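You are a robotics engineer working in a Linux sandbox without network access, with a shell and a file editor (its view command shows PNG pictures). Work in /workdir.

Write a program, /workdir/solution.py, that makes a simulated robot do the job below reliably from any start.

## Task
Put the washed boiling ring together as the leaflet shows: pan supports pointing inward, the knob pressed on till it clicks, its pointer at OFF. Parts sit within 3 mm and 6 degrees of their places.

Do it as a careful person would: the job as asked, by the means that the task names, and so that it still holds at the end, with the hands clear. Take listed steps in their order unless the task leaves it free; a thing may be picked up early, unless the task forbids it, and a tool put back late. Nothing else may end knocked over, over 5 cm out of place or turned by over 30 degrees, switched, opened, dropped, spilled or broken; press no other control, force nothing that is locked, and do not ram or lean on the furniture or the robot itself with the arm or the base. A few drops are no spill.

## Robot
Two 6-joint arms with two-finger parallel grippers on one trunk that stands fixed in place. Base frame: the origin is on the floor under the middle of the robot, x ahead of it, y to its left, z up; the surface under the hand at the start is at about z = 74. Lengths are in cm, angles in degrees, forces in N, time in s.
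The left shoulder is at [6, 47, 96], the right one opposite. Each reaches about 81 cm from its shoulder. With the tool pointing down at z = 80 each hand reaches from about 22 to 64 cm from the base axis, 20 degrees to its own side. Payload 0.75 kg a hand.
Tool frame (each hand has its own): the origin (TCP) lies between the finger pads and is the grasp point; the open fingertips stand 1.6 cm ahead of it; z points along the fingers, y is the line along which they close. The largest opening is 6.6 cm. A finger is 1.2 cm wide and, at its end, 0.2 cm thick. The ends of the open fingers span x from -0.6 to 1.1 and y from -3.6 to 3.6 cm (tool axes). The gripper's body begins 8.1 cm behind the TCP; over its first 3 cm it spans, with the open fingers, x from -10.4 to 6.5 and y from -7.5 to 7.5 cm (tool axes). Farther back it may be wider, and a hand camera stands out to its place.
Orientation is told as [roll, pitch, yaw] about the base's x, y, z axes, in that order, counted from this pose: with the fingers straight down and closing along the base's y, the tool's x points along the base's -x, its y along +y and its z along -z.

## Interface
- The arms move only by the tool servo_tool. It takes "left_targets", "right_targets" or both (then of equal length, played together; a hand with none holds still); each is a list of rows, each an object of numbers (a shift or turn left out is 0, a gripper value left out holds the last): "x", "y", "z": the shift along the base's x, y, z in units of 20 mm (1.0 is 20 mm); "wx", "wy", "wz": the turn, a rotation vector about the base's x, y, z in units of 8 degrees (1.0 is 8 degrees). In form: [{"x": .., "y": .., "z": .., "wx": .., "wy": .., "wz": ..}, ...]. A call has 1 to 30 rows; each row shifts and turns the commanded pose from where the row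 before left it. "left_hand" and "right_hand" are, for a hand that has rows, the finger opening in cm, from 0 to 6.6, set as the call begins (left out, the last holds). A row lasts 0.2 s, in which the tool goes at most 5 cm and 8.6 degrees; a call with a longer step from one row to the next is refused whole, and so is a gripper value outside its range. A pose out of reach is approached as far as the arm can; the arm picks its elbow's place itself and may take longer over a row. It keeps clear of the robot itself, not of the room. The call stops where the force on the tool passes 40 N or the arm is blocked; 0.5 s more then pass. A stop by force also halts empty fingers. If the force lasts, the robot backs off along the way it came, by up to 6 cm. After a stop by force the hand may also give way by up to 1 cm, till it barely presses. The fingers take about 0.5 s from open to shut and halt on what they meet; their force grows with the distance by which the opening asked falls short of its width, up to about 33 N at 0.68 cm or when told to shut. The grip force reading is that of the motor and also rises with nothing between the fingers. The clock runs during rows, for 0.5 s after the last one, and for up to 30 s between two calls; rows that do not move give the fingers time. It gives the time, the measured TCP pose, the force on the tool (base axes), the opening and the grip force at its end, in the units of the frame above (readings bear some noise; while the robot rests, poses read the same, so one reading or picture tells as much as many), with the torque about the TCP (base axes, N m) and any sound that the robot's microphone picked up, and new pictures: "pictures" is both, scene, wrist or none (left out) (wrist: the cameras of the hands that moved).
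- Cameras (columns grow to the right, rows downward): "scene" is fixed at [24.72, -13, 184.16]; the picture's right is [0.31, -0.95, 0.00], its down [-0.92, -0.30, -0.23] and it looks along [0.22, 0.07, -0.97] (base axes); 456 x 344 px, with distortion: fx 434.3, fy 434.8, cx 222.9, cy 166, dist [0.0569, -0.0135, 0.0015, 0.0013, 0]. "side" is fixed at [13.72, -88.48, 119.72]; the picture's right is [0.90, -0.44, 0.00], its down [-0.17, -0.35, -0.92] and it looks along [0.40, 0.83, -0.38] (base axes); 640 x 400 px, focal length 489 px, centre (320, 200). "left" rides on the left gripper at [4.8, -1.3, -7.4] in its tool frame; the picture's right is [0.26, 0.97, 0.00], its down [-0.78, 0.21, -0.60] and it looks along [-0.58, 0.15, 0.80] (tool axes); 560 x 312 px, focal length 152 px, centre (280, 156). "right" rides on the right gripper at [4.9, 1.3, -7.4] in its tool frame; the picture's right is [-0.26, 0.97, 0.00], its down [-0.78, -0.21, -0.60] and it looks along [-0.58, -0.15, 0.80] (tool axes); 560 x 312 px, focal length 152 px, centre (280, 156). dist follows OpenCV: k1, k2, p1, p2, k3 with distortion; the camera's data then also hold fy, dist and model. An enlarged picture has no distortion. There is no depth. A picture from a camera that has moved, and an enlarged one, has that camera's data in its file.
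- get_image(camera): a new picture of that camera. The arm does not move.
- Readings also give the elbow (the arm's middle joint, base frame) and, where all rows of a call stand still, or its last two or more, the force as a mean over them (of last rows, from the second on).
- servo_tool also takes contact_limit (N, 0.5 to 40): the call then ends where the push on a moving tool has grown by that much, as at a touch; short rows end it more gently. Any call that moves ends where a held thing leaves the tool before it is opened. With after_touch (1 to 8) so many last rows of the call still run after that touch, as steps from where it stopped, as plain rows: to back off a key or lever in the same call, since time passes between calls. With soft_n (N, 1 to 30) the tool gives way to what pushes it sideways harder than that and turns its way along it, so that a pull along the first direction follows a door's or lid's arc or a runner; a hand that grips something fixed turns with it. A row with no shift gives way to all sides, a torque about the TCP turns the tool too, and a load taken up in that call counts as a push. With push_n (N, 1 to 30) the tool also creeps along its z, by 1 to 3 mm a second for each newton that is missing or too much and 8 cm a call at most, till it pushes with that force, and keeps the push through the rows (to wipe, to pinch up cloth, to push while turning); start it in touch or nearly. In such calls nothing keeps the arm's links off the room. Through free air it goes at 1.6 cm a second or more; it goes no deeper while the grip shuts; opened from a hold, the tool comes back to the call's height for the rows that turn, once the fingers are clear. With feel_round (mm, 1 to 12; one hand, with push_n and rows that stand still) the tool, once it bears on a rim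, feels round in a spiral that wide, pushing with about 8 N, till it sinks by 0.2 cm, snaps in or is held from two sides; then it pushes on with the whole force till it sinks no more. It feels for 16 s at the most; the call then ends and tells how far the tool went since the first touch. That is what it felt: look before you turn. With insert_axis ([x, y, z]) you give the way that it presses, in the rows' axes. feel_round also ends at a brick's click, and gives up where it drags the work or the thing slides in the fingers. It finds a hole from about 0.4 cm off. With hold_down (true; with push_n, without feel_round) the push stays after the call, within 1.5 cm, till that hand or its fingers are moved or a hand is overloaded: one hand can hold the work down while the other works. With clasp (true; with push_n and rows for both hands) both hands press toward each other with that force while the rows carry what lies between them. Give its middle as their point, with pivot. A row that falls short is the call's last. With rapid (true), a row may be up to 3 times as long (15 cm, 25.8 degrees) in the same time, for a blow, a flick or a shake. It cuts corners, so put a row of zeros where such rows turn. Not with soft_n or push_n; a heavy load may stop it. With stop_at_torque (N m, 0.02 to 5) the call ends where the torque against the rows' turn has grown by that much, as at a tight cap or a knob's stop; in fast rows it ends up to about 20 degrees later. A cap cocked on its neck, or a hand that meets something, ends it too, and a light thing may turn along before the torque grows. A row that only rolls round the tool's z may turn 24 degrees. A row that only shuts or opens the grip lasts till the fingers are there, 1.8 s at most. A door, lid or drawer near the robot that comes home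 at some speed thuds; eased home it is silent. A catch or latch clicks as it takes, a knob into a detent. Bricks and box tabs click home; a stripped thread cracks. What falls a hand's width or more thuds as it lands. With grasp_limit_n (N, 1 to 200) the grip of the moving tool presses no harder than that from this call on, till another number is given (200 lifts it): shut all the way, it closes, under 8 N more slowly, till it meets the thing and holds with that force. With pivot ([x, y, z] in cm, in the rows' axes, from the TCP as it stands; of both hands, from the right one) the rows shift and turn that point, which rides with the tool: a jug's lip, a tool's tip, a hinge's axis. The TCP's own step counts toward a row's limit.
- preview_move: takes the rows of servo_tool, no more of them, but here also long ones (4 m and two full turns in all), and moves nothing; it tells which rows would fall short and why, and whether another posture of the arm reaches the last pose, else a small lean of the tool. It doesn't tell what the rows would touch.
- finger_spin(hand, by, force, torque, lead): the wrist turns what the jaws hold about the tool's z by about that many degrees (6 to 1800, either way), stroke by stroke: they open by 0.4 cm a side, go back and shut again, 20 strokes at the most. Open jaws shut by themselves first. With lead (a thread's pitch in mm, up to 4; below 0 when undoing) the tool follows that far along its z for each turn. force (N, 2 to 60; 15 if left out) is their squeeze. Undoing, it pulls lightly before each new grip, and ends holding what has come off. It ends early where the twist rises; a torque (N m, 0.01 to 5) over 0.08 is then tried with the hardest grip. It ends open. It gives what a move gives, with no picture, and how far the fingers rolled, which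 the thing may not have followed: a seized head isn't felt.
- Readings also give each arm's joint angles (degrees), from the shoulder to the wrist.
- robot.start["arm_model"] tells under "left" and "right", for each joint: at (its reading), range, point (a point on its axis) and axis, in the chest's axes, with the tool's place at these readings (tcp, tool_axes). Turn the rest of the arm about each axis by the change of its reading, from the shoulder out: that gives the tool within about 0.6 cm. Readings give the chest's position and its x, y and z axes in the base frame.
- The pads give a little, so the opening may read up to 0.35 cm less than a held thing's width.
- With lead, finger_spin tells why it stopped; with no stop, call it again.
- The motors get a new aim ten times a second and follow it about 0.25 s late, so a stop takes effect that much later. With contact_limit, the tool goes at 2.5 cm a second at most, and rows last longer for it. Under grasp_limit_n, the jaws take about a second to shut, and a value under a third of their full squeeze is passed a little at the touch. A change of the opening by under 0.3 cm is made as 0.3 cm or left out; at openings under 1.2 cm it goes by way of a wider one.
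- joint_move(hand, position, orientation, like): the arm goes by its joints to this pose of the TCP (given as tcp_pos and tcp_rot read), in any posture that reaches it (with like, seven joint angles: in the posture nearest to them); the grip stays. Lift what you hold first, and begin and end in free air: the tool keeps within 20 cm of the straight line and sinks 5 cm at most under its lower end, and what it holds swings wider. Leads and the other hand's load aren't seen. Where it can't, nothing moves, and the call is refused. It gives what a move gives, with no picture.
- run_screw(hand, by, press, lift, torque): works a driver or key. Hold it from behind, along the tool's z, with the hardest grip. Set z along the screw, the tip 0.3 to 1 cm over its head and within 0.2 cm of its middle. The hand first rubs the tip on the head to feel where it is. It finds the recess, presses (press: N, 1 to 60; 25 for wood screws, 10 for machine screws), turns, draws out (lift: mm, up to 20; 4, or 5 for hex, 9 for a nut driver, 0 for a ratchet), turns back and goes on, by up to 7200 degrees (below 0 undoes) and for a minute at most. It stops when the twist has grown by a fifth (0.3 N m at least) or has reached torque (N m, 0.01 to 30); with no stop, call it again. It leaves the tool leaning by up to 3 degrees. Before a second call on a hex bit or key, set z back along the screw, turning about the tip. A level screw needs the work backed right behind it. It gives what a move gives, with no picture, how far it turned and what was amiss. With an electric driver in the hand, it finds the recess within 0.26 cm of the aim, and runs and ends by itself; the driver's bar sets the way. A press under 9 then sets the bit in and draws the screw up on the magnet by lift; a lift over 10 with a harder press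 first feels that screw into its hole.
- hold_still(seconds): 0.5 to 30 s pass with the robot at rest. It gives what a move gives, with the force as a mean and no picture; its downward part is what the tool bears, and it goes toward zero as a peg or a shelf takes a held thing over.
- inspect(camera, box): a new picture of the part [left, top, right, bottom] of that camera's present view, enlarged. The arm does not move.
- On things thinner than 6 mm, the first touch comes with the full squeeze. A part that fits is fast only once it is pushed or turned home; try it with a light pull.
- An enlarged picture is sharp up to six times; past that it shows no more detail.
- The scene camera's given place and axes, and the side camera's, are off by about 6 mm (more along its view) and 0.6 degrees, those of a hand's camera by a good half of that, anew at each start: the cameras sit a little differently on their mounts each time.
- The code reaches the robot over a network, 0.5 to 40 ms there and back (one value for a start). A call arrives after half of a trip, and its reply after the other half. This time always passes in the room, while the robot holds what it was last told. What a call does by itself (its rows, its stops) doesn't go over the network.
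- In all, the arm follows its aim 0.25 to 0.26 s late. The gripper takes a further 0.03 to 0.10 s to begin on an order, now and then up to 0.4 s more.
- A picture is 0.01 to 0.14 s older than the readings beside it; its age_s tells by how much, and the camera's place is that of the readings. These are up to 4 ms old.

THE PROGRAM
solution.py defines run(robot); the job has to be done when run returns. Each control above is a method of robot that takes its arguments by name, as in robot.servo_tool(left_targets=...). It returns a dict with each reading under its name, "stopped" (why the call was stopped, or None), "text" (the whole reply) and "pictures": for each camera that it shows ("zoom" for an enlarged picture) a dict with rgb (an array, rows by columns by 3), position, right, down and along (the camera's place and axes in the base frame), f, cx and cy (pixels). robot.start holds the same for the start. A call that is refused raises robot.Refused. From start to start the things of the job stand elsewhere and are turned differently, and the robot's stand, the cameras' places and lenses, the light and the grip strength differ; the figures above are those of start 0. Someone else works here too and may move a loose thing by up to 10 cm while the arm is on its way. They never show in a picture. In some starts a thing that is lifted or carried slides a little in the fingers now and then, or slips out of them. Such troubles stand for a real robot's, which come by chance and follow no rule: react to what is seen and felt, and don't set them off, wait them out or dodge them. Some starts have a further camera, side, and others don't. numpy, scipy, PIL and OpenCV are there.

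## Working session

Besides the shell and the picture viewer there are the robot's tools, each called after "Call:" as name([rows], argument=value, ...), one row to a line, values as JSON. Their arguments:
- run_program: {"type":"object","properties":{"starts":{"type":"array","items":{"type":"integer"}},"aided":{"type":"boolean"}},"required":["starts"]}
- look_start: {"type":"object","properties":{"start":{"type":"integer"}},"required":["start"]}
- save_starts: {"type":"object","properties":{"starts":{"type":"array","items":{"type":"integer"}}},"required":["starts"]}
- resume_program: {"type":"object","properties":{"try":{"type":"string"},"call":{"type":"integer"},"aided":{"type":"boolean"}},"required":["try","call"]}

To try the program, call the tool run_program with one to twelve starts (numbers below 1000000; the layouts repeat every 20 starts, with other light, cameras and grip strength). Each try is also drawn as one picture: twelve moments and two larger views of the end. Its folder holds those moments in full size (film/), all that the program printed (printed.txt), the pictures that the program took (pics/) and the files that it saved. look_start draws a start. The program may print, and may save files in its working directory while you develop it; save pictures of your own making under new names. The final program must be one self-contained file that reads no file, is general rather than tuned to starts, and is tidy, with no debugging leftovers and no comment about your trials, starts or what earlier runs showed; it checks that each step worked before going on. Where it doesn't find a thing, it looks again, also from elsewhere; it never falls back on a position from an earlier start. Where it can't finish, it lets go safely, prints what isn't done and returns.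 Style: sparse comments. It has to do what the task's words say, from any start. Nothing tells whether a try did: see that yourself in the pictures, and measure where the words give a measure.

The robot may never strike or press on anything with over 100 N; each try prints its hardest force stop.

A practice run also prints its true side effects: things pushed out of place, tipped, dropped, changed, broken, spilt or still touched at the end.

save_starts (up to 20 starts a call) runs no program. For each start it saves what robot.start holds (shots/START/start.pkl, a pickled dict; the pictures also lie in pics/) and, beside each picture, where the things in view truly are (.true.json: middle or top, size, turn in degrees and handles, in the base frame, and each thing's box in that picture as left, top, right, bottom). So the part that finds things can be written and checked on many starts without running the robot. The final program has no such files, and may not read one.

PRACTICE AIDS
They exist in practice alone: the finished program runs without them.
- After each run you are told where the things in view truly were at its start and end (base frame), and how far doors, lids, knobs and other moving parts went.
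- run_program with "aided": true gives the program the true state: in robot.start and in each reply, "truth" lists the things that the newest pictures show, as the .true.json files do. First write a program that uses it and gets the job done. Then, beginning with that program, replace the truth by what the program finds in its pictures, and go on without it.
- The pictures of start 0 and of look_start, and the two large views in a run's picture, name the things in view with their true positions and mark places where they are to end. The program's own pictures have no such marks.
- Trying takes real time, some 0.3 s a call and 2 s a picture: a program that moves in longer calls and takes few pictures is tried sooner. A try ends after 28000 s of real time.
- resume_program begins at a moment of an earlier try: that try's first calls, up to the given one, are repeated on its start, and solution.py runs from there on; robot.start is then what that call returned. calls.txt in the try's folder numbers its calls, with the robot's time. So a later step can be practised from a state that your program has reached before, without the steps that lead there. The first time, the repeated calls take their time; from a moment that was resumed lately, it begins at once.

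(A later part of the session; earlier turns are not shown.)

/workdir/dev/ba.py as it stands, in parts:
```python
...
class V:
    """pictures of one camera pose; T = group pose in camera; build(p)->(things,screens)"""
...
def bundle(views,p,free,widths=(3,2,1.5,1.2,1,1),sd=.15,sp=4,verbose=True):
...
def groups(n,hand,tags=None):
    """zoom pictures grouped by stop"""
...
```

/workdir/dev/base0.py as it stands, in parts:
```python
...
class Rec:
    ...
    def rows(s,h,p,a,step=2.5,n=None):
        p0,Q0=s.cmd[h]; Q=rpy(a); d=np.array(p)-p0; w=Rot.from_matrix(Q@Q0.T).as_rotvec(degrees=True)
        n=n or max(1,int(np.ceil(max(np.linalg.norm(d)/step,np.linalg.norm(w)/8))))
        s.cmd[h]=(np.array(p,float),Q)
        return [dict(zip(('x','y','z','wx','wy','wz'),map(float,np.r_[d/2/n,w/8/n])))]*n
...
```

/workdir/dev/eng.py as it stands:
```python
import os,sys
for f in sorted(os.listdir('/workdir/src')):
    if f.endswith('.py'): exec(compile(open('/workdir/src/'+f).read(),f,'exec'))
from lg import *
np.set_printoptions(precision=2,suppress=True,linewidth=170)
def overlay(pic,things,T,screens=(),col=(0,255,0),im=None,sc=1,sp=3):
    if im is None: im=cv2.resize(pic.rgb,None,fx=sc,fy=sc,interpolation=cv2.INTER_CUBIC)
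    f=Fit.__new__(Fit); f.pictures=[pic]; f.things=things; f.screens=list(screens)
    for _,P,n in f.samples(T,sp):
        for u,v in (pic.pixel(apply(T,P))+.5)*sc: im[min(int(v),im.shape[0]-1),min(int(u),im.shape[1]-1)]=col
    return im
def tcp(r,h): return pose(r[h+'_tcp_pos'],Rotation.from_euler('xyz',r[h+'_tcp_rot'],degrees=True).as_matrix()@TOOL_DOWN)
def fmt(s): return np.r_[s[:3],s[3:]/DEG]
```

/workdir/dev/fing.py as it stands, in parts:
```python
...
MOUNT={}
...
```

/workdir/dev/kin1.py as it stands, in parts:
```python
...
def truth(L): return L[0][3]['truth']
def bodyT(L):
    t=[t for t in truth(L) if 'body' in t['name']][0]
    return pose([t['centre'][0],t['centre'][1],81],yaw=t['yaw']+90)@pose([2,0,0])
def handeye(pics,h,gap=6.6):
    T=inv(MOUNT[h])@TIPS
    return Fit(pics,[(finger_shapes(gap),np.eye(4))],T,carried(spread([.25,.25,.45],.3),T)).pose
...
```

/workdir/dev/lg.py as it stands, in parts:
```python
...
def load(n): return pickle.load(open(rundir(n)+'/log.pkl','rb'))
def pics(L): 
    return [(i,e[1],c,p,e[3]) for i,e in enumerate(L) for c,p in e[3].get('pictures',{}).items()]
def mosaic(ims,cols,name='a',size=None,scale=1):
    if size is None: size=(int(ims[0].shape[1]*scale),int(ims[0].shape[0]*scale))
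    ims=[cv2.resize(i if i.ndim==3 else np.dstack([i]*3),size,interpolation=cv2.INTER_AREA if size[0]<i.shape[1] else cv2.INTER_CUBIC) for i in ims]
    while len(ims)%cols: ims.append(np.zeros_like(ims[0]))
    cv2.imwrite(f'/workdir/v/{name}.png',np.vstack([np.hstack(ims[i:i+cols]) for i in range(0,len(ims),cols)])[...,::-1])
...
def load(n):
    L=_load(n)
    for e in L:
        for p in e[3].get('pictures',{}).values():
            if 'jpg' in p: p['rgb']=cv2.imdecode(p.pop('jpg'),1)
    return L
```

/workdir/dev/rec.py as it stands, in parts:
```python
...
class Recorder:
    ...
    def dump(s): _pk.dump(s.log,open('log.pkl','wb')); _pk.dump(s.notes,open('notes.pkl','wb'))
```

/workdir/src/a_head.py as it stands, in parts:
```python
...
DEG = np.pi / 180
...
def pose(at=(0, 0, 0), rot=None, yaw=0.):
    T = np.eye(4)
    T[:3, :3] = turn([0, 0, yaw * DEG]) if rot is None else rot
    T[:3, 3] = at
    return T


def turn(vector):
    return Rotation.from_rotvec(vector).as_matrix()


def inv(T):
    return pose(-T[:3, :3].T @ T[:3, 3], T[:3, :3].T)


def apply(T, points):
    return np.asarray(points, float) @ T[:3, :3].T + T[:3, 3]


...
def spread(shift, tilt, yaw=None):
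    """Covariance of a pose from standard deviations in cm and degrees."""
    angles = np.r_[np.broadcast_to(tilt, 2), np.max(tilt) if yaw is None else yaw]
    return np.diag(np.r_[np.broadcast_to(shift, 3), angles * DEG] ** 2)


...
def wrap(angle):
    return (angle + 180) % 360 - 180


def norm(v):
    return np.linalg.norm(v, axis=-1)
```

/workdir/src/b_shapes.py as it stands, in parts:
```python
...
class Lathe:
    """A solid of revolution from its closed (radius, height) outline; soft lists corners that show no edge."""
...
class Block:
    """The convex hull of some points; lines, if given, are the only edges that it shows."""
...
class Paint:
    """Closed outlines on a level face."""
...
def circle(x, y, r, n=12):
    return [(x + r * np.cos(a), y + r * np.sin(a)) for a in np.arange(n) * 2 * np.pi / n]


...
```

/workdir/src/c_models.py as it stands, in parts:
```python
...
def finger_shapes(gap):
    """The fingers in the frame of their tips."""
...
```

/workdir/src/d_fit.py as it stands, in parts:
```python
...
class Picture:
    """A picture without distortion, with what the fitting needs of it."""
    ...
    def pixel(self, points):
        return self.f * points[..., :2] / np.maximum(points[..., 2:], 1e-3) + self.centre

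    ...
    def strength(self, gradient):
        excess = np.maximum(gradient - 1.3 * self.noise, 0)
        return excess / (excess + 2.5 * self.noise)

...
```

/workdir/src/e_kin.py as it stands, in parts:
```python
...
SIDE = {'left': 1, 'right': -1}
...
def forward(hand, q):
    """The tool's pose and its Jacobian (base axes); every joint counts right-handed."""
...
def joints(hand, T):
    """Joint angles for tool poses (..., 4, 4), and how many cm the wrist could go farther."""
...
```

```bash
cd /workdir/dev; cat > t2.py <<'E'
from eng import *
import collections
for n in ('007_start0','007_start5','007_start12'):
    L=load(n); c=collections.Counter((e[1],e[2].get('camera'),e[0]) for e in L if e[0] in('inspect','get_image')); print(n,dict(c))
L=load('007_start0'); ims=[]
for i,tag,c,p,r in pics(L):
    if L[i][2].get('camera')=='side' and L[i][0]=='inspect': ims.append(p['rgb']); print(tag,p['rgb'].shape,p['f'])
mosaic(ims[:12],4,'a',size=(400,250))
E
python t2.py
```

```text
007_start0 {('clear', 'scene', 'get_image'): 1, ('boiling ring body', 'scene', 'inspect'): 1, ('pan support', 'scene', 'inspect'): 4, ('drip dish', 'scene', 'inspect'): 1, ('burner head', 'scene', 'inspect'): 1, ('large flame crown', 'scene', 'inspect'): 1, ('burner cover ring', 'scene', 'inspect'): 1, ('small flame crown', 'scene', 'inspect'): 1, ('burner cap', 'scene', 'inspect'): 1, ('gas knob', 'scene', 'inspect'): 1, ('boiling ring body', 'side', 'inspect'): 1, ('pan support', 'side', 'inspect'): 4, ('drip dish', 'side', 'inspect'): 1, ('burner head', 'side', 'inspect'): 1, ('large flame crown', 'side', 'inspect'): 1, ('burner cover ring', 'side', 'inspect'): 1, ('small flame crown', 'side', 'inspect'): 1, ('burner cap', 'side', 'inspect'): 1, ('gas knob', 'side', 'inspect'): 1, ('large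 flame crown', 'right', 'get_image'): 3, ('large flame crown', 'right', 'inspect'): 9, ('pan support', 'right', 'get_image'): 6, ('pan support', 'right', 'inspect'): 18, ('gas knob', 'right', 'get_image'): 3, ('gas knob', 'right', 'inspect'): 9, ('burner cover ring', 'right', 'get_image'): 3, ('burner cover ring', 'right', 'inspect'): 9, ('b', 'right', 'get_image'): 6, ('b', 'right', 'inspect'): 12, ('drip dish', 'left', 'get_image'): 3, ('drip dish', 'left', 'inspect'): 9, ('burner head', 'left', 'get_image'): 3, ('burner head', 'left', 'inspect'): 9, ('small flame crown', 'left', 'get_image'): 3, ('small flame crown', 'left', 'inspect'): 9, ('burner cap', 'left', 'get_image'): 3, ('burner cap', 'left', 'inspect'): 9, ('b', 'left', 'get_image'): 6, ('b', 'left', 'inspect'): 12}
007_start5 {('clear', 'scene', 'get_image'): 1, ('boiling ring body', 'scene', 'inspect'): 1, ('pan support', 'scene', 'inspect'): 4, ('drip dish', 'scene', 'inspect'): 1, ('burner head', 'scene', 'inspect'): 1, ('large flame crown', 'scene', 'inspect'): 1, ('burner cover ring', 'scene', 'inspect'): 1, ('small flame crown', 'scene', 'inspect'): 1, ('burner cap', 'scene', 'inspect'): 1, ('gas knob', 'scene', 'inspect'): 1, ('boiling ring body', 'side', 'inspect'): 1, ('pan support', 'side', 'inspect'): 4, ('drip dish', 'side', 'inspect'): 1, ('burner head', 'side', 'inspect'): 1, ('large flame crown', 'side', 'inspect'): 1, ('burner cover ring', 'side', 'inspect'): 1, ('small flame crown', 'side', 'inspect'): 1, ('burner cap', 'side', 'inspect'): 1, ('gas knob', 'side', 'inspect'): 1, ('large flame crown', 'right', 'get_image'): 3, ('large flame crown', 'right', 'inspect'): 9, ('pan support', 'right', 'get_image'): 6, ('pan support', 'right', 'inspect'): 18, ('gas knob', 'right', 'get_image'): 3,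 ('gas knob', 'right', 'inspect'): 9, ('burner cover ring', 'right', 'get_image'): 3, ('burner cover ring', 'right', 'inspect'): 9, ('b', 'right', 'get_image'): 6, ('b', 'right', 'inspect'): 12, ('drip dish', 'left', 'get_image'): 3, ('drip dish', 'left', 'inspect'): 9, ('burner head', 'left', 'get_image'): 3, ('burner head', 'left', 'inspect'): 9, ('small flame crown', 'left', 'get_image'): 3, ('small flame crown', 'left', 'inspect'): 9, ('burner cap', 'left', 'get_image'): 3, ('burner cap', 'left', 'inspect'): 9, ('b', 'left', 'get_image'): 6, ('b', 'left', 'inspect'): 12}
007_start12 {('clear', 'scene', 'get_image'): 1, ('boiling ring body', 'scene', 'inspect'): 1, ('pan support', 'scene', 'inspect'): 4, ('drip dish', 'scene', 'inspect'): 1, ('burner head', 'scene', 'inspect'): 1, ('large flame crown', 'scene', 'inspect'): 1, ('burner cover ring', 'scene', 'inspect'): 1, ('small flame crown', 'scene', 'inspect'): 1, ('burner cap', 'scene', 'inspect'): 1, ('gas knob', 'scene', 'inspect'): 1, ('boiling ring body', 'side', 'inspect'): 1, ('pan support', 'side', 'inspect'): 4, ('drip dish', 'side', 'inspect'): 1, ('burner head', 'side', 'inspect'): 1, ('large flame crown', 'side', 'inspect'): 1, ('burner cover ring', 'side', 'inspect'): 1, ('small flame crown', 'side', 'inspect'): 1, ('burner cap', 'side', 'inspect'): 1, ('gas knob', 'side', 'inspect'): 1, ('large flame crown', 'right', 'get_image'): 3, ('large flame crown', 'right', 'inspect'): 9, ('pan support', 'right', 'get_image'): 6, ('pan support', 'right', 'inspect'): 18, ('gas knob', 'right', 'get_image'): 3, ('gas knob', 'right', 'inspect'): 9, ('burner cover ring', 'right', 'get_image'): 3, ('burner cover ring', 'right', 'inspect'): 9, ('b', 'right', 'get_image'): 6, ('b', 'right', 'inspect'): 12, ('drip dish',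 'left', 'get_image'): 3, ('drip dish', 'left', 'inspect'): 9, ('burner head', 'left', 'get_image'): 3, ('burner head', 'left', 'inspect'): 9, ('small flame crown', 'left', 'get_image'): 3, ('small flame crown', 'left', 'inspect'): 9, ('burner cap', 'left', 'get_image'): 3, ('burner cap', 'left', 'inspect'): 9, ('b', 'left', 'get_image'): 6, ('b', 'left', 'inspect'): 12}
boiling ring body (400, 640, 3) 926.8
pan support (400, 640, 3) 2539.6
pan support (400, 640, 3) 2607.3
pan support (400, 640, 3) 2870.5
pan support (400, 640, 3) 2918.7
drip dish (400, 640, 3) 2539.6
burner head (400, 640, 3) 2951.7
large flame crown (400, 640, 3) 2444.4
burner cover ring (400, 640, 3) 2607.3
small flame crown (400, 640, 3) 2918.7
burner cap (400, 640, 3) 2918.7
gas knob (400, 640, 3) 2918.7
```

View /workdir/v/a.png

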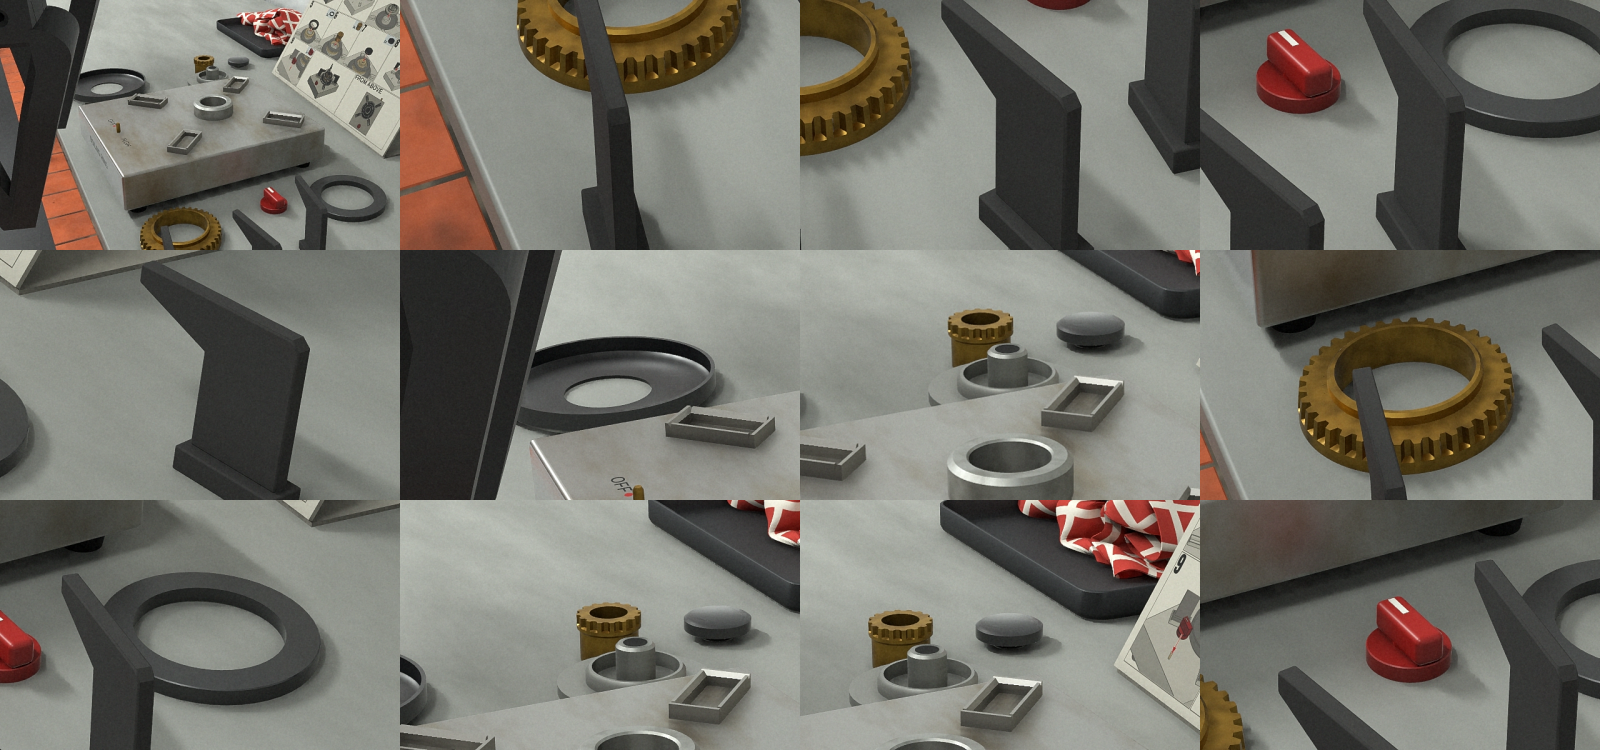

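```bash
cd /workdir/dev; cat > t2.py <<'E'
from ba import *
ims=[]
for tag,h in (('drip dish','left'),('burner head','left'),('small flame crown','left'),('burner cap','left'),('large flame crown','right'),('burner cover ring','right'),('gas knob','right')):
    for n in ('007_start5',):
        G=groups(n,h,[tag]); ims+=[g[0][3].rgb for g in G]
mosaic(ims[:12],3,'a'); mosaic(ims[12:],3,'b')
E
python t2.py
```

```text
(no output)
```

View /workdir/v/a.png

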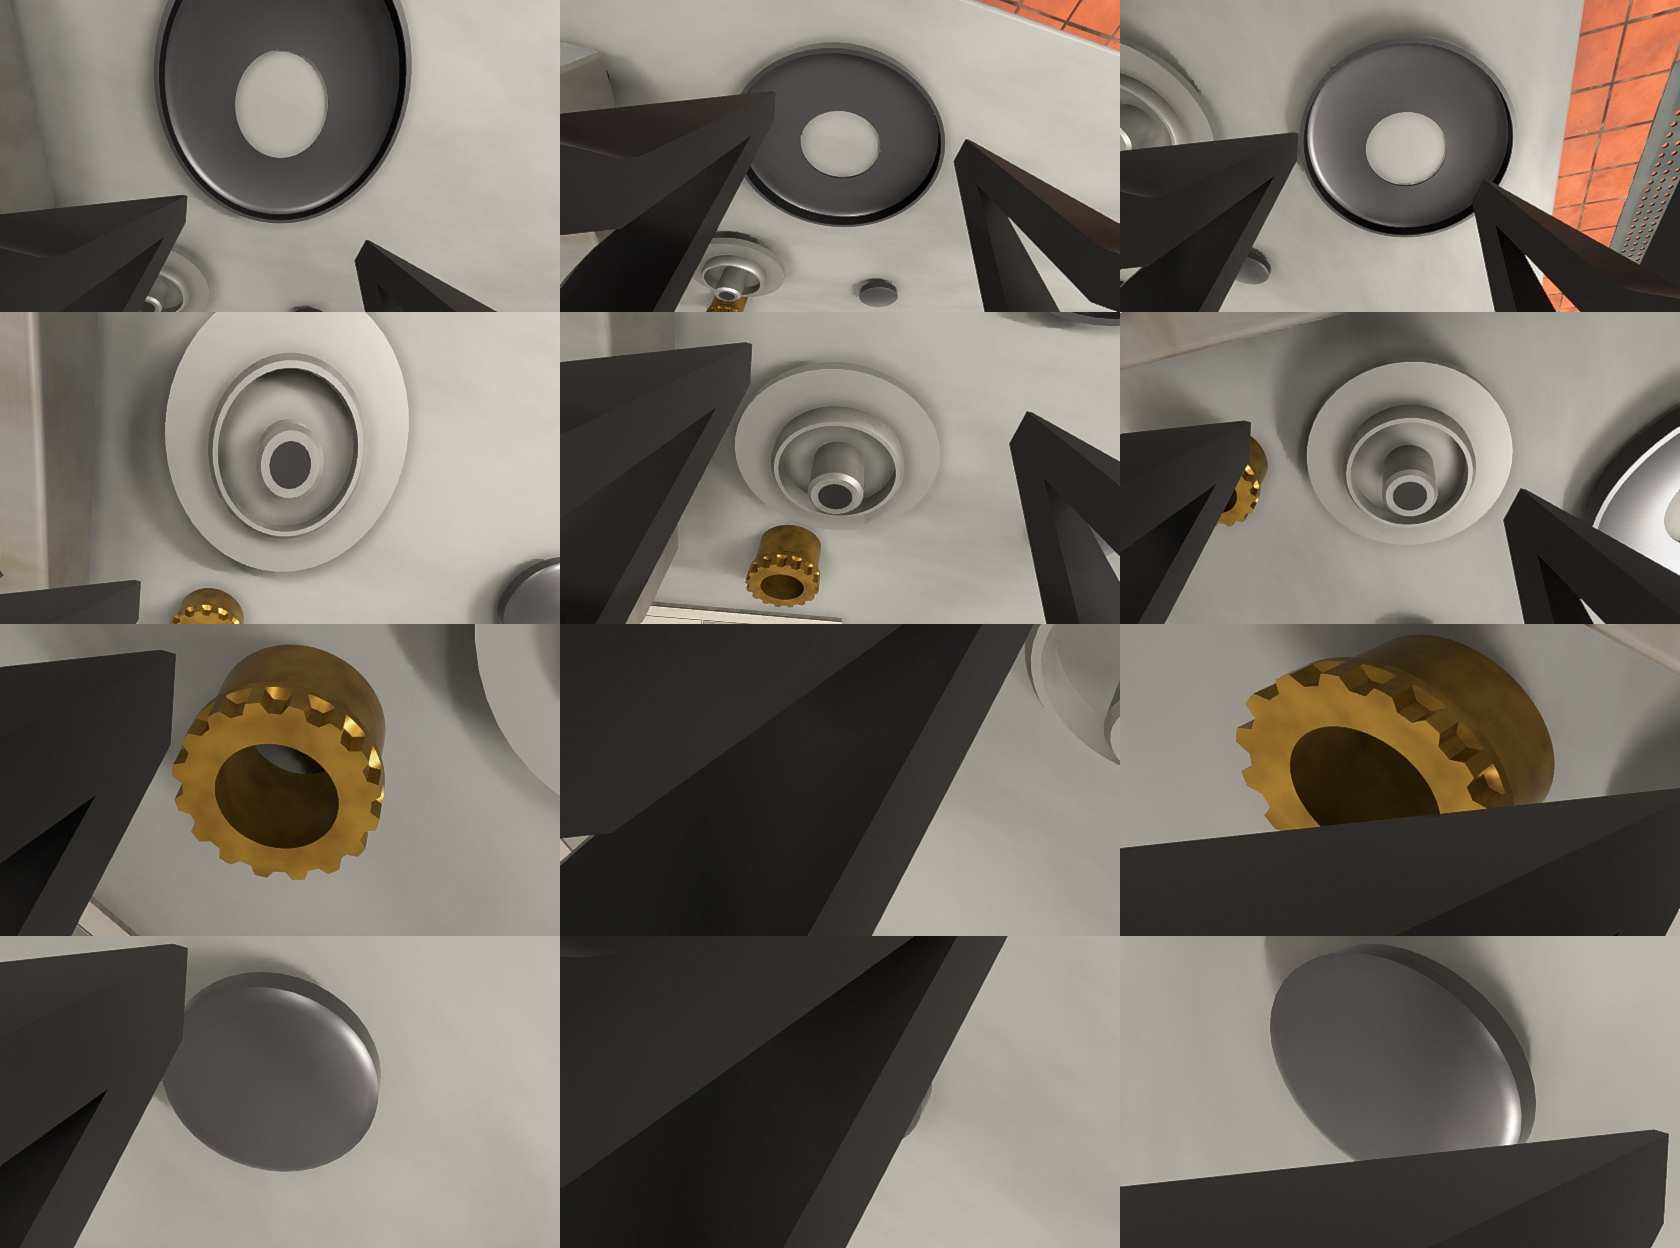

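View /workdir/v/b.png

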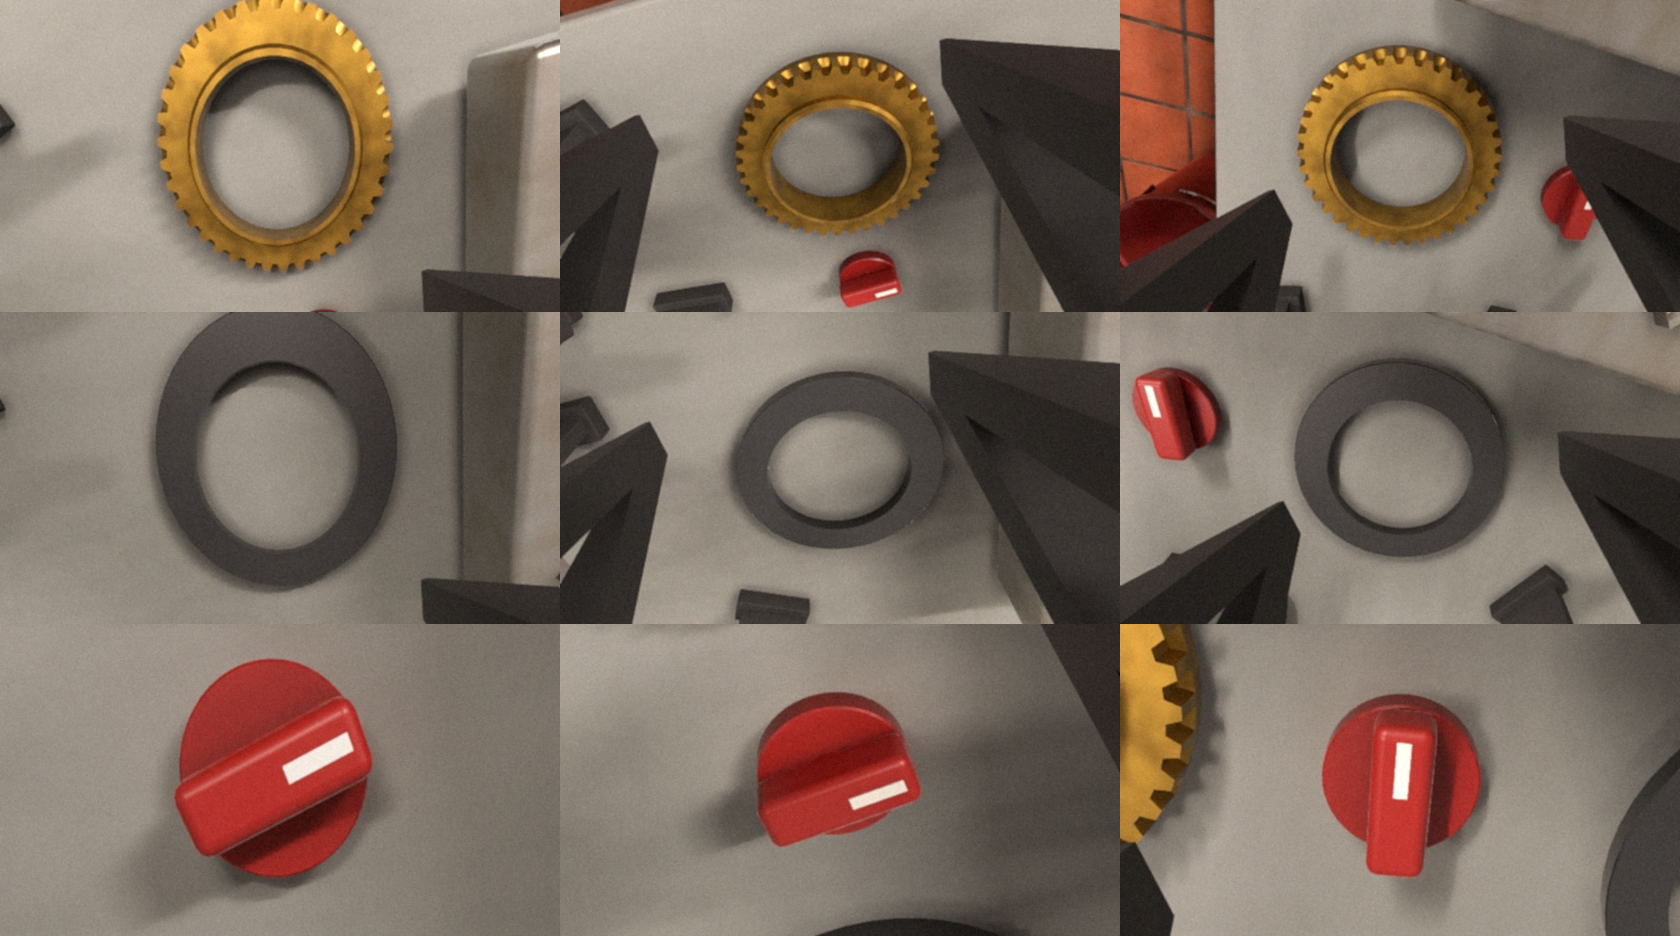

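```bash
cd /workdir/dev; cat > parts.py <<'E'
from ba import *
from kin1 import handeye, truth, MOUNT
import sys,os
def prism(outline,half,lines=True):
    return Block([(x,y,z) for x,z in outline for y in (-half,half)])
def dish(p): return [Lathe([(p['ri'],0),(p['rb'],0),(p['ro'],p['zb']),(p['ro'],p['h']),(p['r2'],p['h']),(p['r2'],p['z2']),(p['rb'],p['t']),(p['ri'],p['t'])],soft=(0,1,6))]
def head(p): return [Lathe([(0,0),(p['rs'],0),(p['rs'],p['z1']),(p['ro'],p['z1']),(p['ro'],p['z2']),(p['rw'],p['z2']),(p['rw'],p['z3']),(p['rw2'],p['z4']),(p['rv'],p['z4']),(p['rv'],p['z2']),(p['rt'],p['z2']),(p['rt'],p['z5']),(p['rt2'],p['h']),(p['rd'],p['h']),(0,p['h'])],soft=(2,))]
def large(p): return [Lathe([(p['ri'],0),(p['ro'],0),(p['ro'],p['z1']),(p['rn'],p['z1']),(p['rn'],p['z2']),(p['rc'],p['z2']),(p['rc'],p['z3']),(p['rc2'],p['h']),(p['ri'],p['h'])],soft=(3,4))]
def ring(p): return [Lathe([(p['ri'],0),(p['ro'],0),(p['ro'],p['z1']),(p['ri'],p['h'])])]
def small(p): return [Lathe([(p['ri'],0),(p['rb'],0),(p['rb'],p['z1']),(p['ro'],p['z1']),(p['ro'],p['z2']),(p['rn'],p['z2']),(p['rn'],p['h']),(p['ri'],p['h'])],soft=(2,5,6))]
def cap(p): return [Lathe([(0,0),(p['rs'],0),(p['rs'],p['z1']),(p['ro'],p['z1']),(p['ro'],p['z2']),(p['r3'],p['z3']),(0,p['h'])],soft=(2,5))]
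def knob(p):
    return [Lathe([(0,0),(p['ro'],0),(p['ro'],p['z1']),(0,p['z1'])]),Block(box((-p['l'],p['l']),(-p['w'],p['w']),(p['z1'],p['h']))),Paint([[(p['a'],-p['b']),(p['a'],p['b']),(p['c'],p['b']),(p['c'],-p['b'])]],p['hp'])]
def support(p):
    w=p['w']; o=[(p['xb'],p['fz']),(p['xb'],p['zc']),(p['xc'],p['h']),(p['xn'],p['h']),(p['xn'],p['zn']),(p['xf'],p['zf']),(p['xf'],p['fz'])]
    L=[[(x,y,z),(x2,y,z2)] for (x,z),(x2,z2) in zip(o,o[1:]+o[:1]) for y in(-w,w)]+[[(x,-w,z),(x,w,z)] for x,z in o]
    return [Block(box((-p['fl'],p['fl']),(-p['fw'],p['fw']),(0,p['fz']))),Block([(x,y,z) for x,z in o[:3]+[(p['xf'],p['h']),o[-1]] for y in(-w,w)],L),Block([(x,y,z) for x,z in [(p['xf']-.1,p['h'])]+o[3:6]+[(p['xf']-.1,p['zf'])] for y in(-w,w)],[])]
P={'dish':('drip dish','left',dish,dict(ri=3.35,rb=4.5,ro=8.2,zb=.7,h=1.8,r2=7.9,z2=.9,t=.15),['ri','zb','r2','z2','t','h']),
 'head':('burner head','left',head,dict(rs=2.05,z1=1.7,ro=5.2,z2=2.3,rw=3.25,z3=3.1,rw2=3.15,z4=3.25,rv=2.9,rt=1.2,z5=4.7,rt2=.95,h=5,rd=.68),'rs z1 z2 rw z3 rw2 z4 rv rt z5 rt2 rd'.split()),
 'large':('large flame crown','right',large,dict(ri=3.35,ro=5.2,z1=.9,rn=4.9,z2=1.7,rc=3.75,z3=2.05,rc2=3.6,h=2.2),'ri z1 z2 rc z3 rc2 h'.split()),
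 'ring':('burner cover ring','right',ring,dict(ri=3.8,ro=5.5,z1=.7,h=.9),['ri','z1','h']),
 'small':('small flame crown','left',small,dict(ri=1.3,rb=2.1,z1=2.4,ro=2.3,z2=2.9,rn=2.15,h=3.4),'ri rb z1 z2 ro'.split()),
 'cap':('burner cap','left',cap,dict(rs=1.2,z1=.7,ro=2.5,z2=1.3,r3=1.9,z3=1.6,h=1.7),'z1 z2'.split()),
 'knob':('gas knob','right',knob,dict(ro=1.9,z1=.7,l=1.75,w=.6,h=2.15,a=.3,b=.17,c=1.5,hp=2.21),'z1 l w h a b c hp'.split()),
 'support':('pan support','right',support,dict(w=.4,xb=-2.15,fz=1,zc=7.9,xc=-1.75,h=8.3,xn=5.95,zn=7.6,xf=2.15,zf=5.5,fl=2.55,fw=1),'w xb fz zc xc xn zn xf zf fl fw'.split())}
def partT(t):
    c=t['centre']
    if 'support' in t['name']: return pose([c[0],c[1],74],yaw=t['yaw']+180)@pose([-1.7,0,0])
    return pose([c[0],c[1],74],yaw=t['yaw']+180)
def views(key):
    name,h,fn,p,free=P[key]; vs=[]; build=lambda p:([(fn(p),np.eye(4))],[])
    for n in ('007_start0','007_start5','007_start12'):
        L=load(n); ts=[t for t in truth(L) if t['name']==name]; G=groups(n,h,[name]); E=handeye(G[0][0][:3],h); B=__import__('kin1').bodyT(L)
        todo=[([g[0][3]],E@inv(tcp(g[1],h)@TIPS),[(finger_shapes(6.6),E)],spread(.5,1.5,2)) for g in G]
        for cam in ('side',):
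            for g in groups(n,cam,[name]):
                for q in g[0]: todo.append(([q],inv(q.camera),[(BODY[0],inv(q.camera)@B)],spread(.7,.5,1)))
        for ps,C,scr,cov in todo:
            q=ps[0]; t=min(ts,key=lambda t:norm(q.pixel(apply(C,t['centre']))-q.size/2)); T=C@partT(t)
            ps=[Picture(dict(rgb=cv2.resize(q.rgb,None,fx=.5,fy=.5,interpolation=cv2.INTER_AREA),f=q.f/2,cx=(q.centre[0]+.5)/2,cy=(q.centre[1]+.5)/2,position=q.camera[:3,3],right=q.camera[:3,0],down=q.camera[:3,1],along=q.camera[:3,2]))]
            f=Fit(ps,build(p)[0],T,cov*2,scr)
            v=V([q],f.pose,lambda p,scr=scr:(build(p)[0],scr),cov); v.T0=T; v.m=f.match; v.n=f.count; vs.append(v)
    return vs
if __name__=='__main__':
  for key in sys.argv[1:]:
    name,h,fn,p,free=P[key]; vs=views(key); print(key,[(round(v.m,2),v.n) for v in vs])
    vs=[v for v in vs if v.m>.4 and v.n>60]
    p=bundle(vs,p,free,widths=(5,4,4,3,3,2,2,1.5,1.2,1,1),sd=.25)
    pickle.dump((p,[(v.pics[0],v.T,v.build(p)[1]) for v in vs]) and p,open(f'p_{key}.pkl','wb'))
    vs.sort(key=lambda v:-v.pics[0].f); sel=vs[:2]+vs[-4:]
    mosaic([overlay(v.pics[0],v.build(p)[0],v.T,v.build(p)[1],sp=5) for v in sel],3,key,size=(560,312))
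E
time (python parts.py dish head large ring & python parts.py small cap knob support; wait)
```

```text
dish [(0.94, 200), (0.88, 232), (0.98, 263), (0.72, 360), (0.9, 198), (0.85, 227), (0.96, 245), (0.81, 245), (0.97, 208), (0.89, 214), (0.88, 235), (0.79, 354)]
match [0.99 0.96 0.94 0.76 0.98 0.95 0.94 0.84 0.99 0.96 0.93 0.83]
ri=3.312(4) zb=0.395(97) r2=8.199(2) z2=0.395(97) t=0.124(97) h=1.583(97)
head [(0.86, 337), (0.79, 287), (0.8, 332), (0.85, 139), (0.89, 308), (0.84, 300), (0.81, 316), (0.88, 96), (0.89, 307), (0.88, 296), (0.81, 322), (0.7, 134)]
match [0.96 0.92 0.95 0.81 0.97 0.92 0.95 0.82 0.96 0.92 0.95 0.62]
rs=2.061(75) z1=2.379(6) z2=2.380(6) rw=3.101(2) z3=3.325(5) rw2=3.101(2) z4=3.373(5) rv=2.891(2) rt=1.298(2) z5=4.783(5) rt2=1.123(3) rd=0.791(3)
large [(0.91, 290), (0.88, 265), (0.78, 279), (0.75, 422), (0.9, 285), (0.89, 274), (0.76, 285), (0.81, 424), (0.91, 274), (0.88, 278), (0.82, 287), (0.73, 423)]
match [0.89 0.83 0.86 0.79 0.88 0.88 0.88 0.87 0.87 0.88 0.87 0.78]
ri=3.376(2) z1=0.621(4) z2=1.483(4) rc=3.682(2) z3=1.922(3) rc2=3.581(2) h=2.137(3)
ring [(0.75, 191), (0.8, 183), (0.85, 190), (0.75, 274), (0.74, 180), (0.88, 182), (0.85, 191), (0.8, 284), (0.96, 28), (0.0, 0), (0.8, 97), (0.87, 269)]
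match [0.8  0.86 0.85 0.82 0.8  0.9  0.85 0.86 0.94 0.98]
ri=3.828(2) z1=0.786(3) h=0.833(3)
small [(0.81, 176), (0.77, 151), (0.74, 188), (0.71, 76), (0.81, 167), (1.0, 8), (0.8, 122), (0.0, 0), (0.71, 160), (0.77, 148), (0.84, 173), (0.0, 0)]
match [0.95 0.91 0.89 0.69 0.9  0.86 0.98 0.9  0.92]
ri=1.275(2) rb=2.011(3) z1=2.685(5) z2=2.685(5) ro=2.178(3)
cap [(0.93, 89), (0.0, 0), (0.93, 87), (0.89, 53), (0.93, 100), (0.69, 13), (0.95, 88), (0.98, 55), (0.99, 115), (0.89, 95), (0.97, 108), (0.82, 51)]
match [0.95 0.97 0.96 0.96 0.96 0.94 0.97]
z1=0.639(129) z2=1.391(129)
knob [(0.88, 164), (0.92, 165), (0.86, 173), (0.97, 136), (0.89, 158), (0.9, 168), (0.83, 163), (0.71, 156), (0.93, 168), (0.91, 35), (0.89, 133), (0.92, 130)]
match [0.83 0.86 0.82 0.92 0.81 0.85 0.89 0.64 0.86 0.85 0.93]
z1=0.695(4) l=1.817(2) w=0.630(1) h=2.085(6) a=0.298(4) b=0.171(1) c=1.640(4) hp=2.184(7)
support [(0.85, 136), (0.87, 150), (0.78, 133), (0.89, 136), (0.93, 160), (0.95, 124), (0.91, 188), (0.93, 204), (0.95, 191), (0.94, 242), (0.95, 133), (0.92, 160), (0.92, 133), (0.86, 135), (0.91, 160), (0.75, 134), (0.99, 199), (0.99, 191), (0.95, 186), (0.94, 199), (0.88, 131), (0.91, 149), (0.74, 141), (0.89, 128), (0.68, 146), (0.84, 141), (0.98, 201), (0.94, 204), (0.94, 210), (0.89, 260)]
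match [0.9  0.92 0.66 0.9  0.93 0.88 0.92 0.94 0.94 0.91 0.95 0.96 0.87 0.9  0.94 0.71 1.   0.99 0.97 0.98 0.9  0.96 0.71 0.93 0.63 0.82 0.93 0.95 0.96 0.97]
w=0.396(1) xb=-2.185(5) fz=1.128(3) zc=7.900(4) xc=-1.800(7) xn=6.051(13) zn=7.491(6) xf=2.186(5) zf=5.869(6) fl=2.504(4) fw=1.009(2)
real	0m12.423s
user	0m22.842s
sys	0m1.347s
```

```bash
cd /workdir/dev; cat > hough.py <<'E'
from parts import *
def hmap(vs,R,H,s=100):
    rs=np.arange(0,R,1/s*2); zs=np.arange(H,-.3,-1/s*2); a=np.arange(72)*np.pi/36; tot=0
    for v in vs:
        q=v.pics[0]; gx,gy=(cv2.Sobel(q.smooth,-1,k,1-k,scale=1/8) for k in(1,0)); S=0
        for t in a:
            Pn=np.stack(np.broadcast_arrays(rs[None]*np.cos(t),rs[None]*np.sin(t),zs[:,None]),-1); X=apply(v.T,Pn); uv=q.pixel(X); d=q.pixel(X+.01*v.T[:3,:3]@[-np.sin(t),np.cos(t),0])-uv; d/=norm(d)[...,None]+1e-9
            m=uv.astype(np.float32); X_,Y_=cv2.remap(gx,m,None,1),cv2.remap(gy,m,None,1)
            gn=norm(-X_*d[...,1:]+Y_*d[...,:1]); gt=norm(X_*d[...,:1]+Y_*d[...,1:]); S=S+q.strength(np.maximum(gn-2*gt,0))
        tot=tot+S/72
    im=(tot/tot.max()*255).astype(np.uint8); im=cv2.resize(cv2.applyColorMap(im,cv2.COLORMAP_INFERNO)[...,::-1],None,fx=2,fy=2).copy()
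    for r in np.arange(0,R,.5):
        for z in np.arange(0,H,.5): cv2.circle(im,(int(r*s),int((H-z)*s)),1,(0,255,255) if r%1 or z%1 else (0,255,0),-1)
    return im
if __name__=='__main__':
    ims=[]
    for key,R,H,free in (('dish',8.6,2.2,['ri']),('head',5.6,5.3,'z2 rw z4 rv rt z5 rt2 rd'.split()),('large',5.6,2.5,'ri z2 rc h'.split()),('ring',5.9,1.2,['ri']),('small',2.7,3.7,['ri','rb']),('cap',2.9,2,[])):
        name,h,fn,p,_=P[key]; vs=[v for v in views(key) if v.m>.4 and v.n>60]
        p=bundle(vs,p,free,widths=(3,2,2,1.5,1.2,1,1),sd=.1); im=hmap(vs,R,H,80)
        o=fn(p)[0].outline
        for r,z in o: cv2.circle(im,(int(r*80),int((H-z)*80)),4,(255,255,255),1)
        ims.append(im)
    C=np.zeros((660,1400,3),np.uint8)
    for im,(x,y) in zip(ims,((0,0),(0,210),(700,0),(700,230),(470,300),(720,400))): C[y:y+im.shape[0],x:x+im.shape[1]]=im[:660-y]
    cv2.imwrite('/workdir/v/a.png',C[...,::-1])
E
time python hough.py
```

```text
match [1.   0.92 0.85 0.55 0.78 0.9  0.85 0.75 0.87 0.9  0.85 0.68]
ri=3.272(3)
match [0.87 0.81 0.84 0.77 0.89 0.84 0.84 0.8  0.89 0.86 0.83 0.6 ]
z2=2.408(6) rw=3.213(4) z4=3.380(4) rv=2.899(2) rt=1.303(2) z5=4.793(5) rt2=0.793(3) rd=0.793(3)
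match [0.87 0.8  0.83 0.79 0.91 0.82 0.85 0.86 0.93 0.84 0.88 0.8 ]
ri=3.395(1) z2=1.586(4) rc=3.747(1) h=2.186(2)
match [0.79 0.85 0.83 0.64 0.8  0.87 0.86 0.67 0.74 0.75]
ri=3.817(2)
match [0.75 0.8  0.77 0.75 0.79 0.81 0.73 0.68 0.79]
ri=1.360(1) rb=2.112(2)
match [0.93 0.74 0.9  0.74 0.88 0.76 0.8 ]
real	0m27.363s
user	0m26.859s
sys	0m0.644s
```

View /workdir/v/a.png

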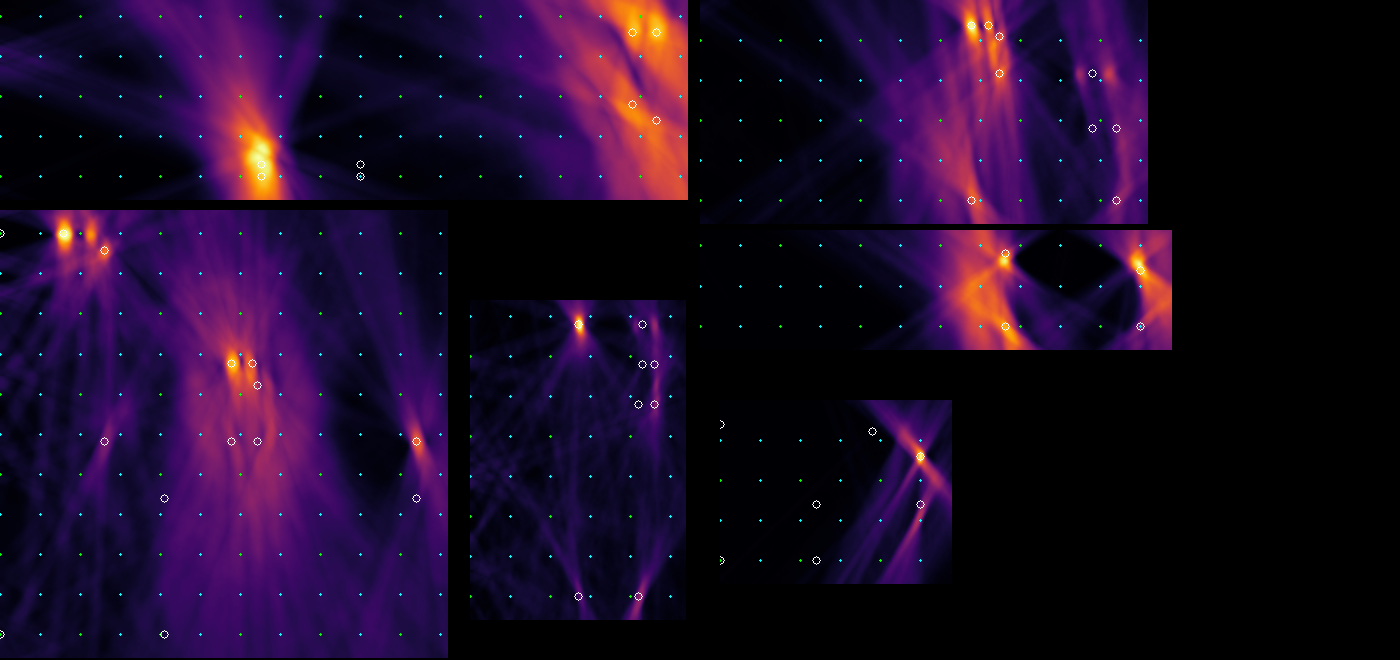

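View /workdir/v/support.png

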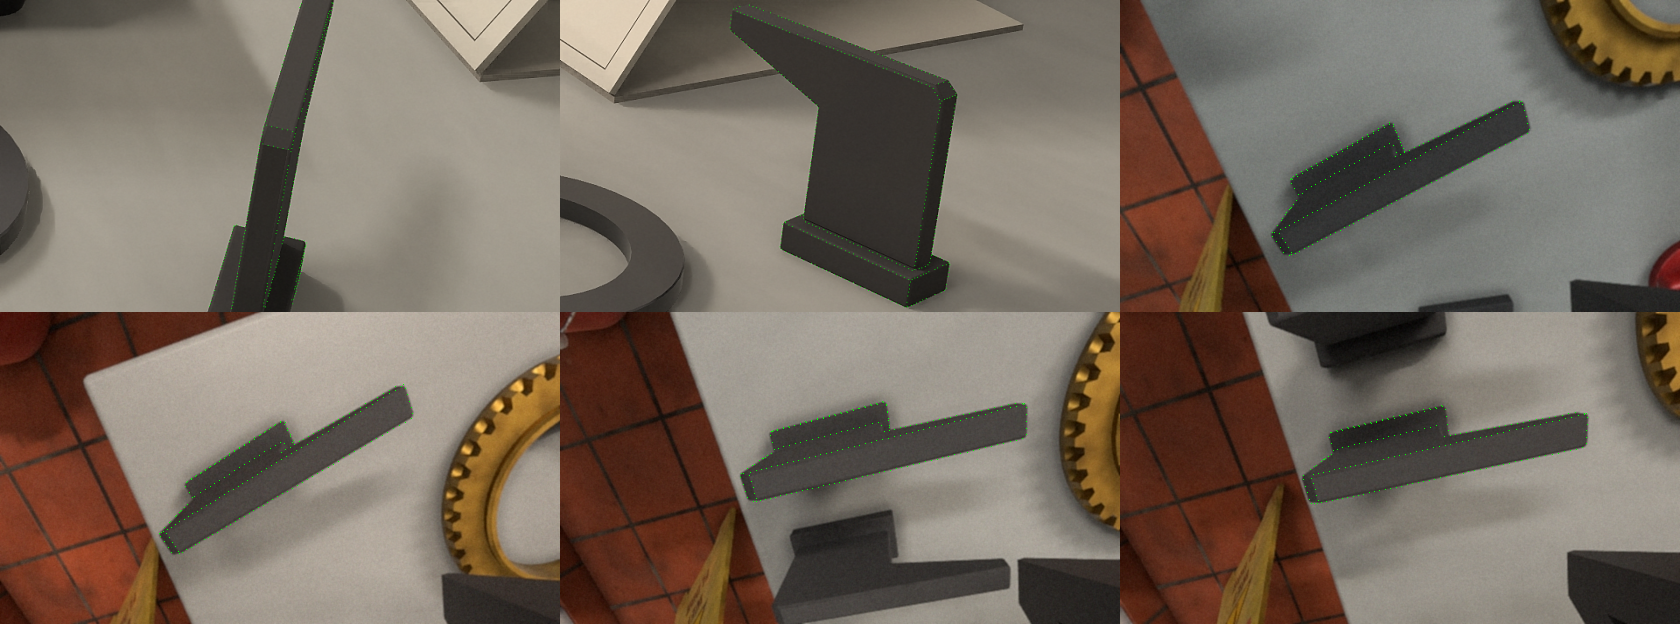

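```bash
cd /workdir/dev; cat lag.py | head -30; cat > stiff.py <<'E'
from eng import *
for n in ('008_start0','009_start0','009_start5','009_start13','009_start3'):
  L=load(n)
  for h in SIDE:
    cmd=tcp(L[0][3],h); rows=[]; prev=joints(h,cmd)[0]
    for name,tag,k,r in L[1:]:
        if name=='servo_tool' and h+'_targets' in k:
            for w in k[h+'_targets']:
                cmd=pose(cmd[:3,3]+2*np.array([w.get(a,0) for a in 'xyz']),turn(np.array([w.get(a,0) for a in('wx','wy','wz')])*8*DEG)@cmd[:3,:3])
            q=joints(h,tcp(r,h))[0]; J=forward(h,q)[1].copy(); J[:3]/=100
            rows.append(np.r_[wrap((joints(h,cmd)[0]-q)/DEG),-J.T@np.r_[r[h+'_force'],r[h+'_wrist_torque']],(q-prev)/DEG]); prev=q
    if len(rows)<10: continue
    A=np.array(rows); out=[]
    for j in range(6):
        k,b=np.polyfit(A[:,j]*DEG,A[:,6+j],1); m=abs(A[:,12+j])>3; f,c=np.polyfit(np.sign(A[m,12+j]),A[m,j],1)
        out.append(f'k={k:5.1f} r={np.corrcoef(A[:,j],A[:,6+j])[0,1]:.2f} c={c:5.2f} f={f:.2f} sd={np.std(A[m,j]-c-f*np.sign(A[m,12+j])):.2f}')
    print(n,h,len(A)); print('  '+' | '.join(out[:3])+'\n  '+' | '.join(out[3:]))
E
python stiff.py
```

```text
from eng import *
def qread(r,h): return np.array(r[h+'_joint angles'])[[0,1,3,4,5,6]]*np.array([-SIDE[h],1,1,-SIDE[h],1,-SIDE[h]])*DEG
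def replay(n,h):
    L=load(n); C=tcp(L[0][3],h); out=[]; qc=joints(h,C)[0]
    for name,tag,k,r in L[1:]:
        if name=='servo_tool' and h+'_targets' in k:
            for w in k[h+'_targets']:
                C=pose(C[:3,3]+2*np.array([w.get(a,0) for a in 'xyz']),turn(np.array([w.get('w'+a,0) for a in 'xyz'])*8*DEG)@C[:3,:3])
            q,m=joints(h,C)
            if m<0.5 or r['stopped']: break
            qm=joints(h,tcp(r,h))[0]; J=forward(h,qm)[1]; F=np.r_[np.array(r[h+'_force'])/100,r[h+'_wrist_torque']]
            out.append((np.r_[q-qc]/DEG,(q-qm)/DEG,J.T@F,qm/DEG,(qm-qread(r,h))/DEG)); qc=q
    return out
if __name__=='__main__':
  for o in replay('007_start5','right')[:24]: print(np.round(o[0]).astype(int),o[1],o[2])
  O=sum([replay(n,h) for n in ('007_start5','007_start0','007_start12',4,5,6) for h in ('left','right')],[])
  lag=np.array([o[1] for o in O]); tau=np.array([o[2] for o in O]); print(len(O),np.std([o[4] for o in O],0))
  for j in range(6): c=np.polyfit(tau[:,j],lag[:,j],1); print(j,c,np.std(lag[:,j]-np.polyval(c,tau[:,j])),lag[:,j].std())/workdir/dev/stiff.py:15: RankWarning: Polyfit may be poorly conditioned
  k,b=np.polyfit(A[:,j]*DEG,A[:,6+j],1); m=abs(A[:,12+j])>3; f,c=np.polyfit(np.sign(A[m,12+j]),A[m,j],1)
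/workdir/dev/stiff.py:15: RankWarning: Polyfit may be poorly conditioned
  k,b=np.polyfit(A[:,j]*DEG,A[:,6+j],1); m=abs(A[:,12+j])>3; f,c=np.polyfit(np.sign(A[m,12+j]),A[m,j],1)
Traceback (most recent call last):
  File "/workdir/dev/stiff.py", line 15, in <module>
    k,b=np.polyfit(A[:,j]*DEG,A[:,6+j],1); m=abs(A[:,12+j])>3; f,c=np.polyfit(np.sign(A[m,12+j]),A[m,j],1)
                                                                   ~~~~~~~~~~^^^^^^^^^^^^^^^^^^^^^^^^^^^^^
TypeError: expected non-empty vector for x
```

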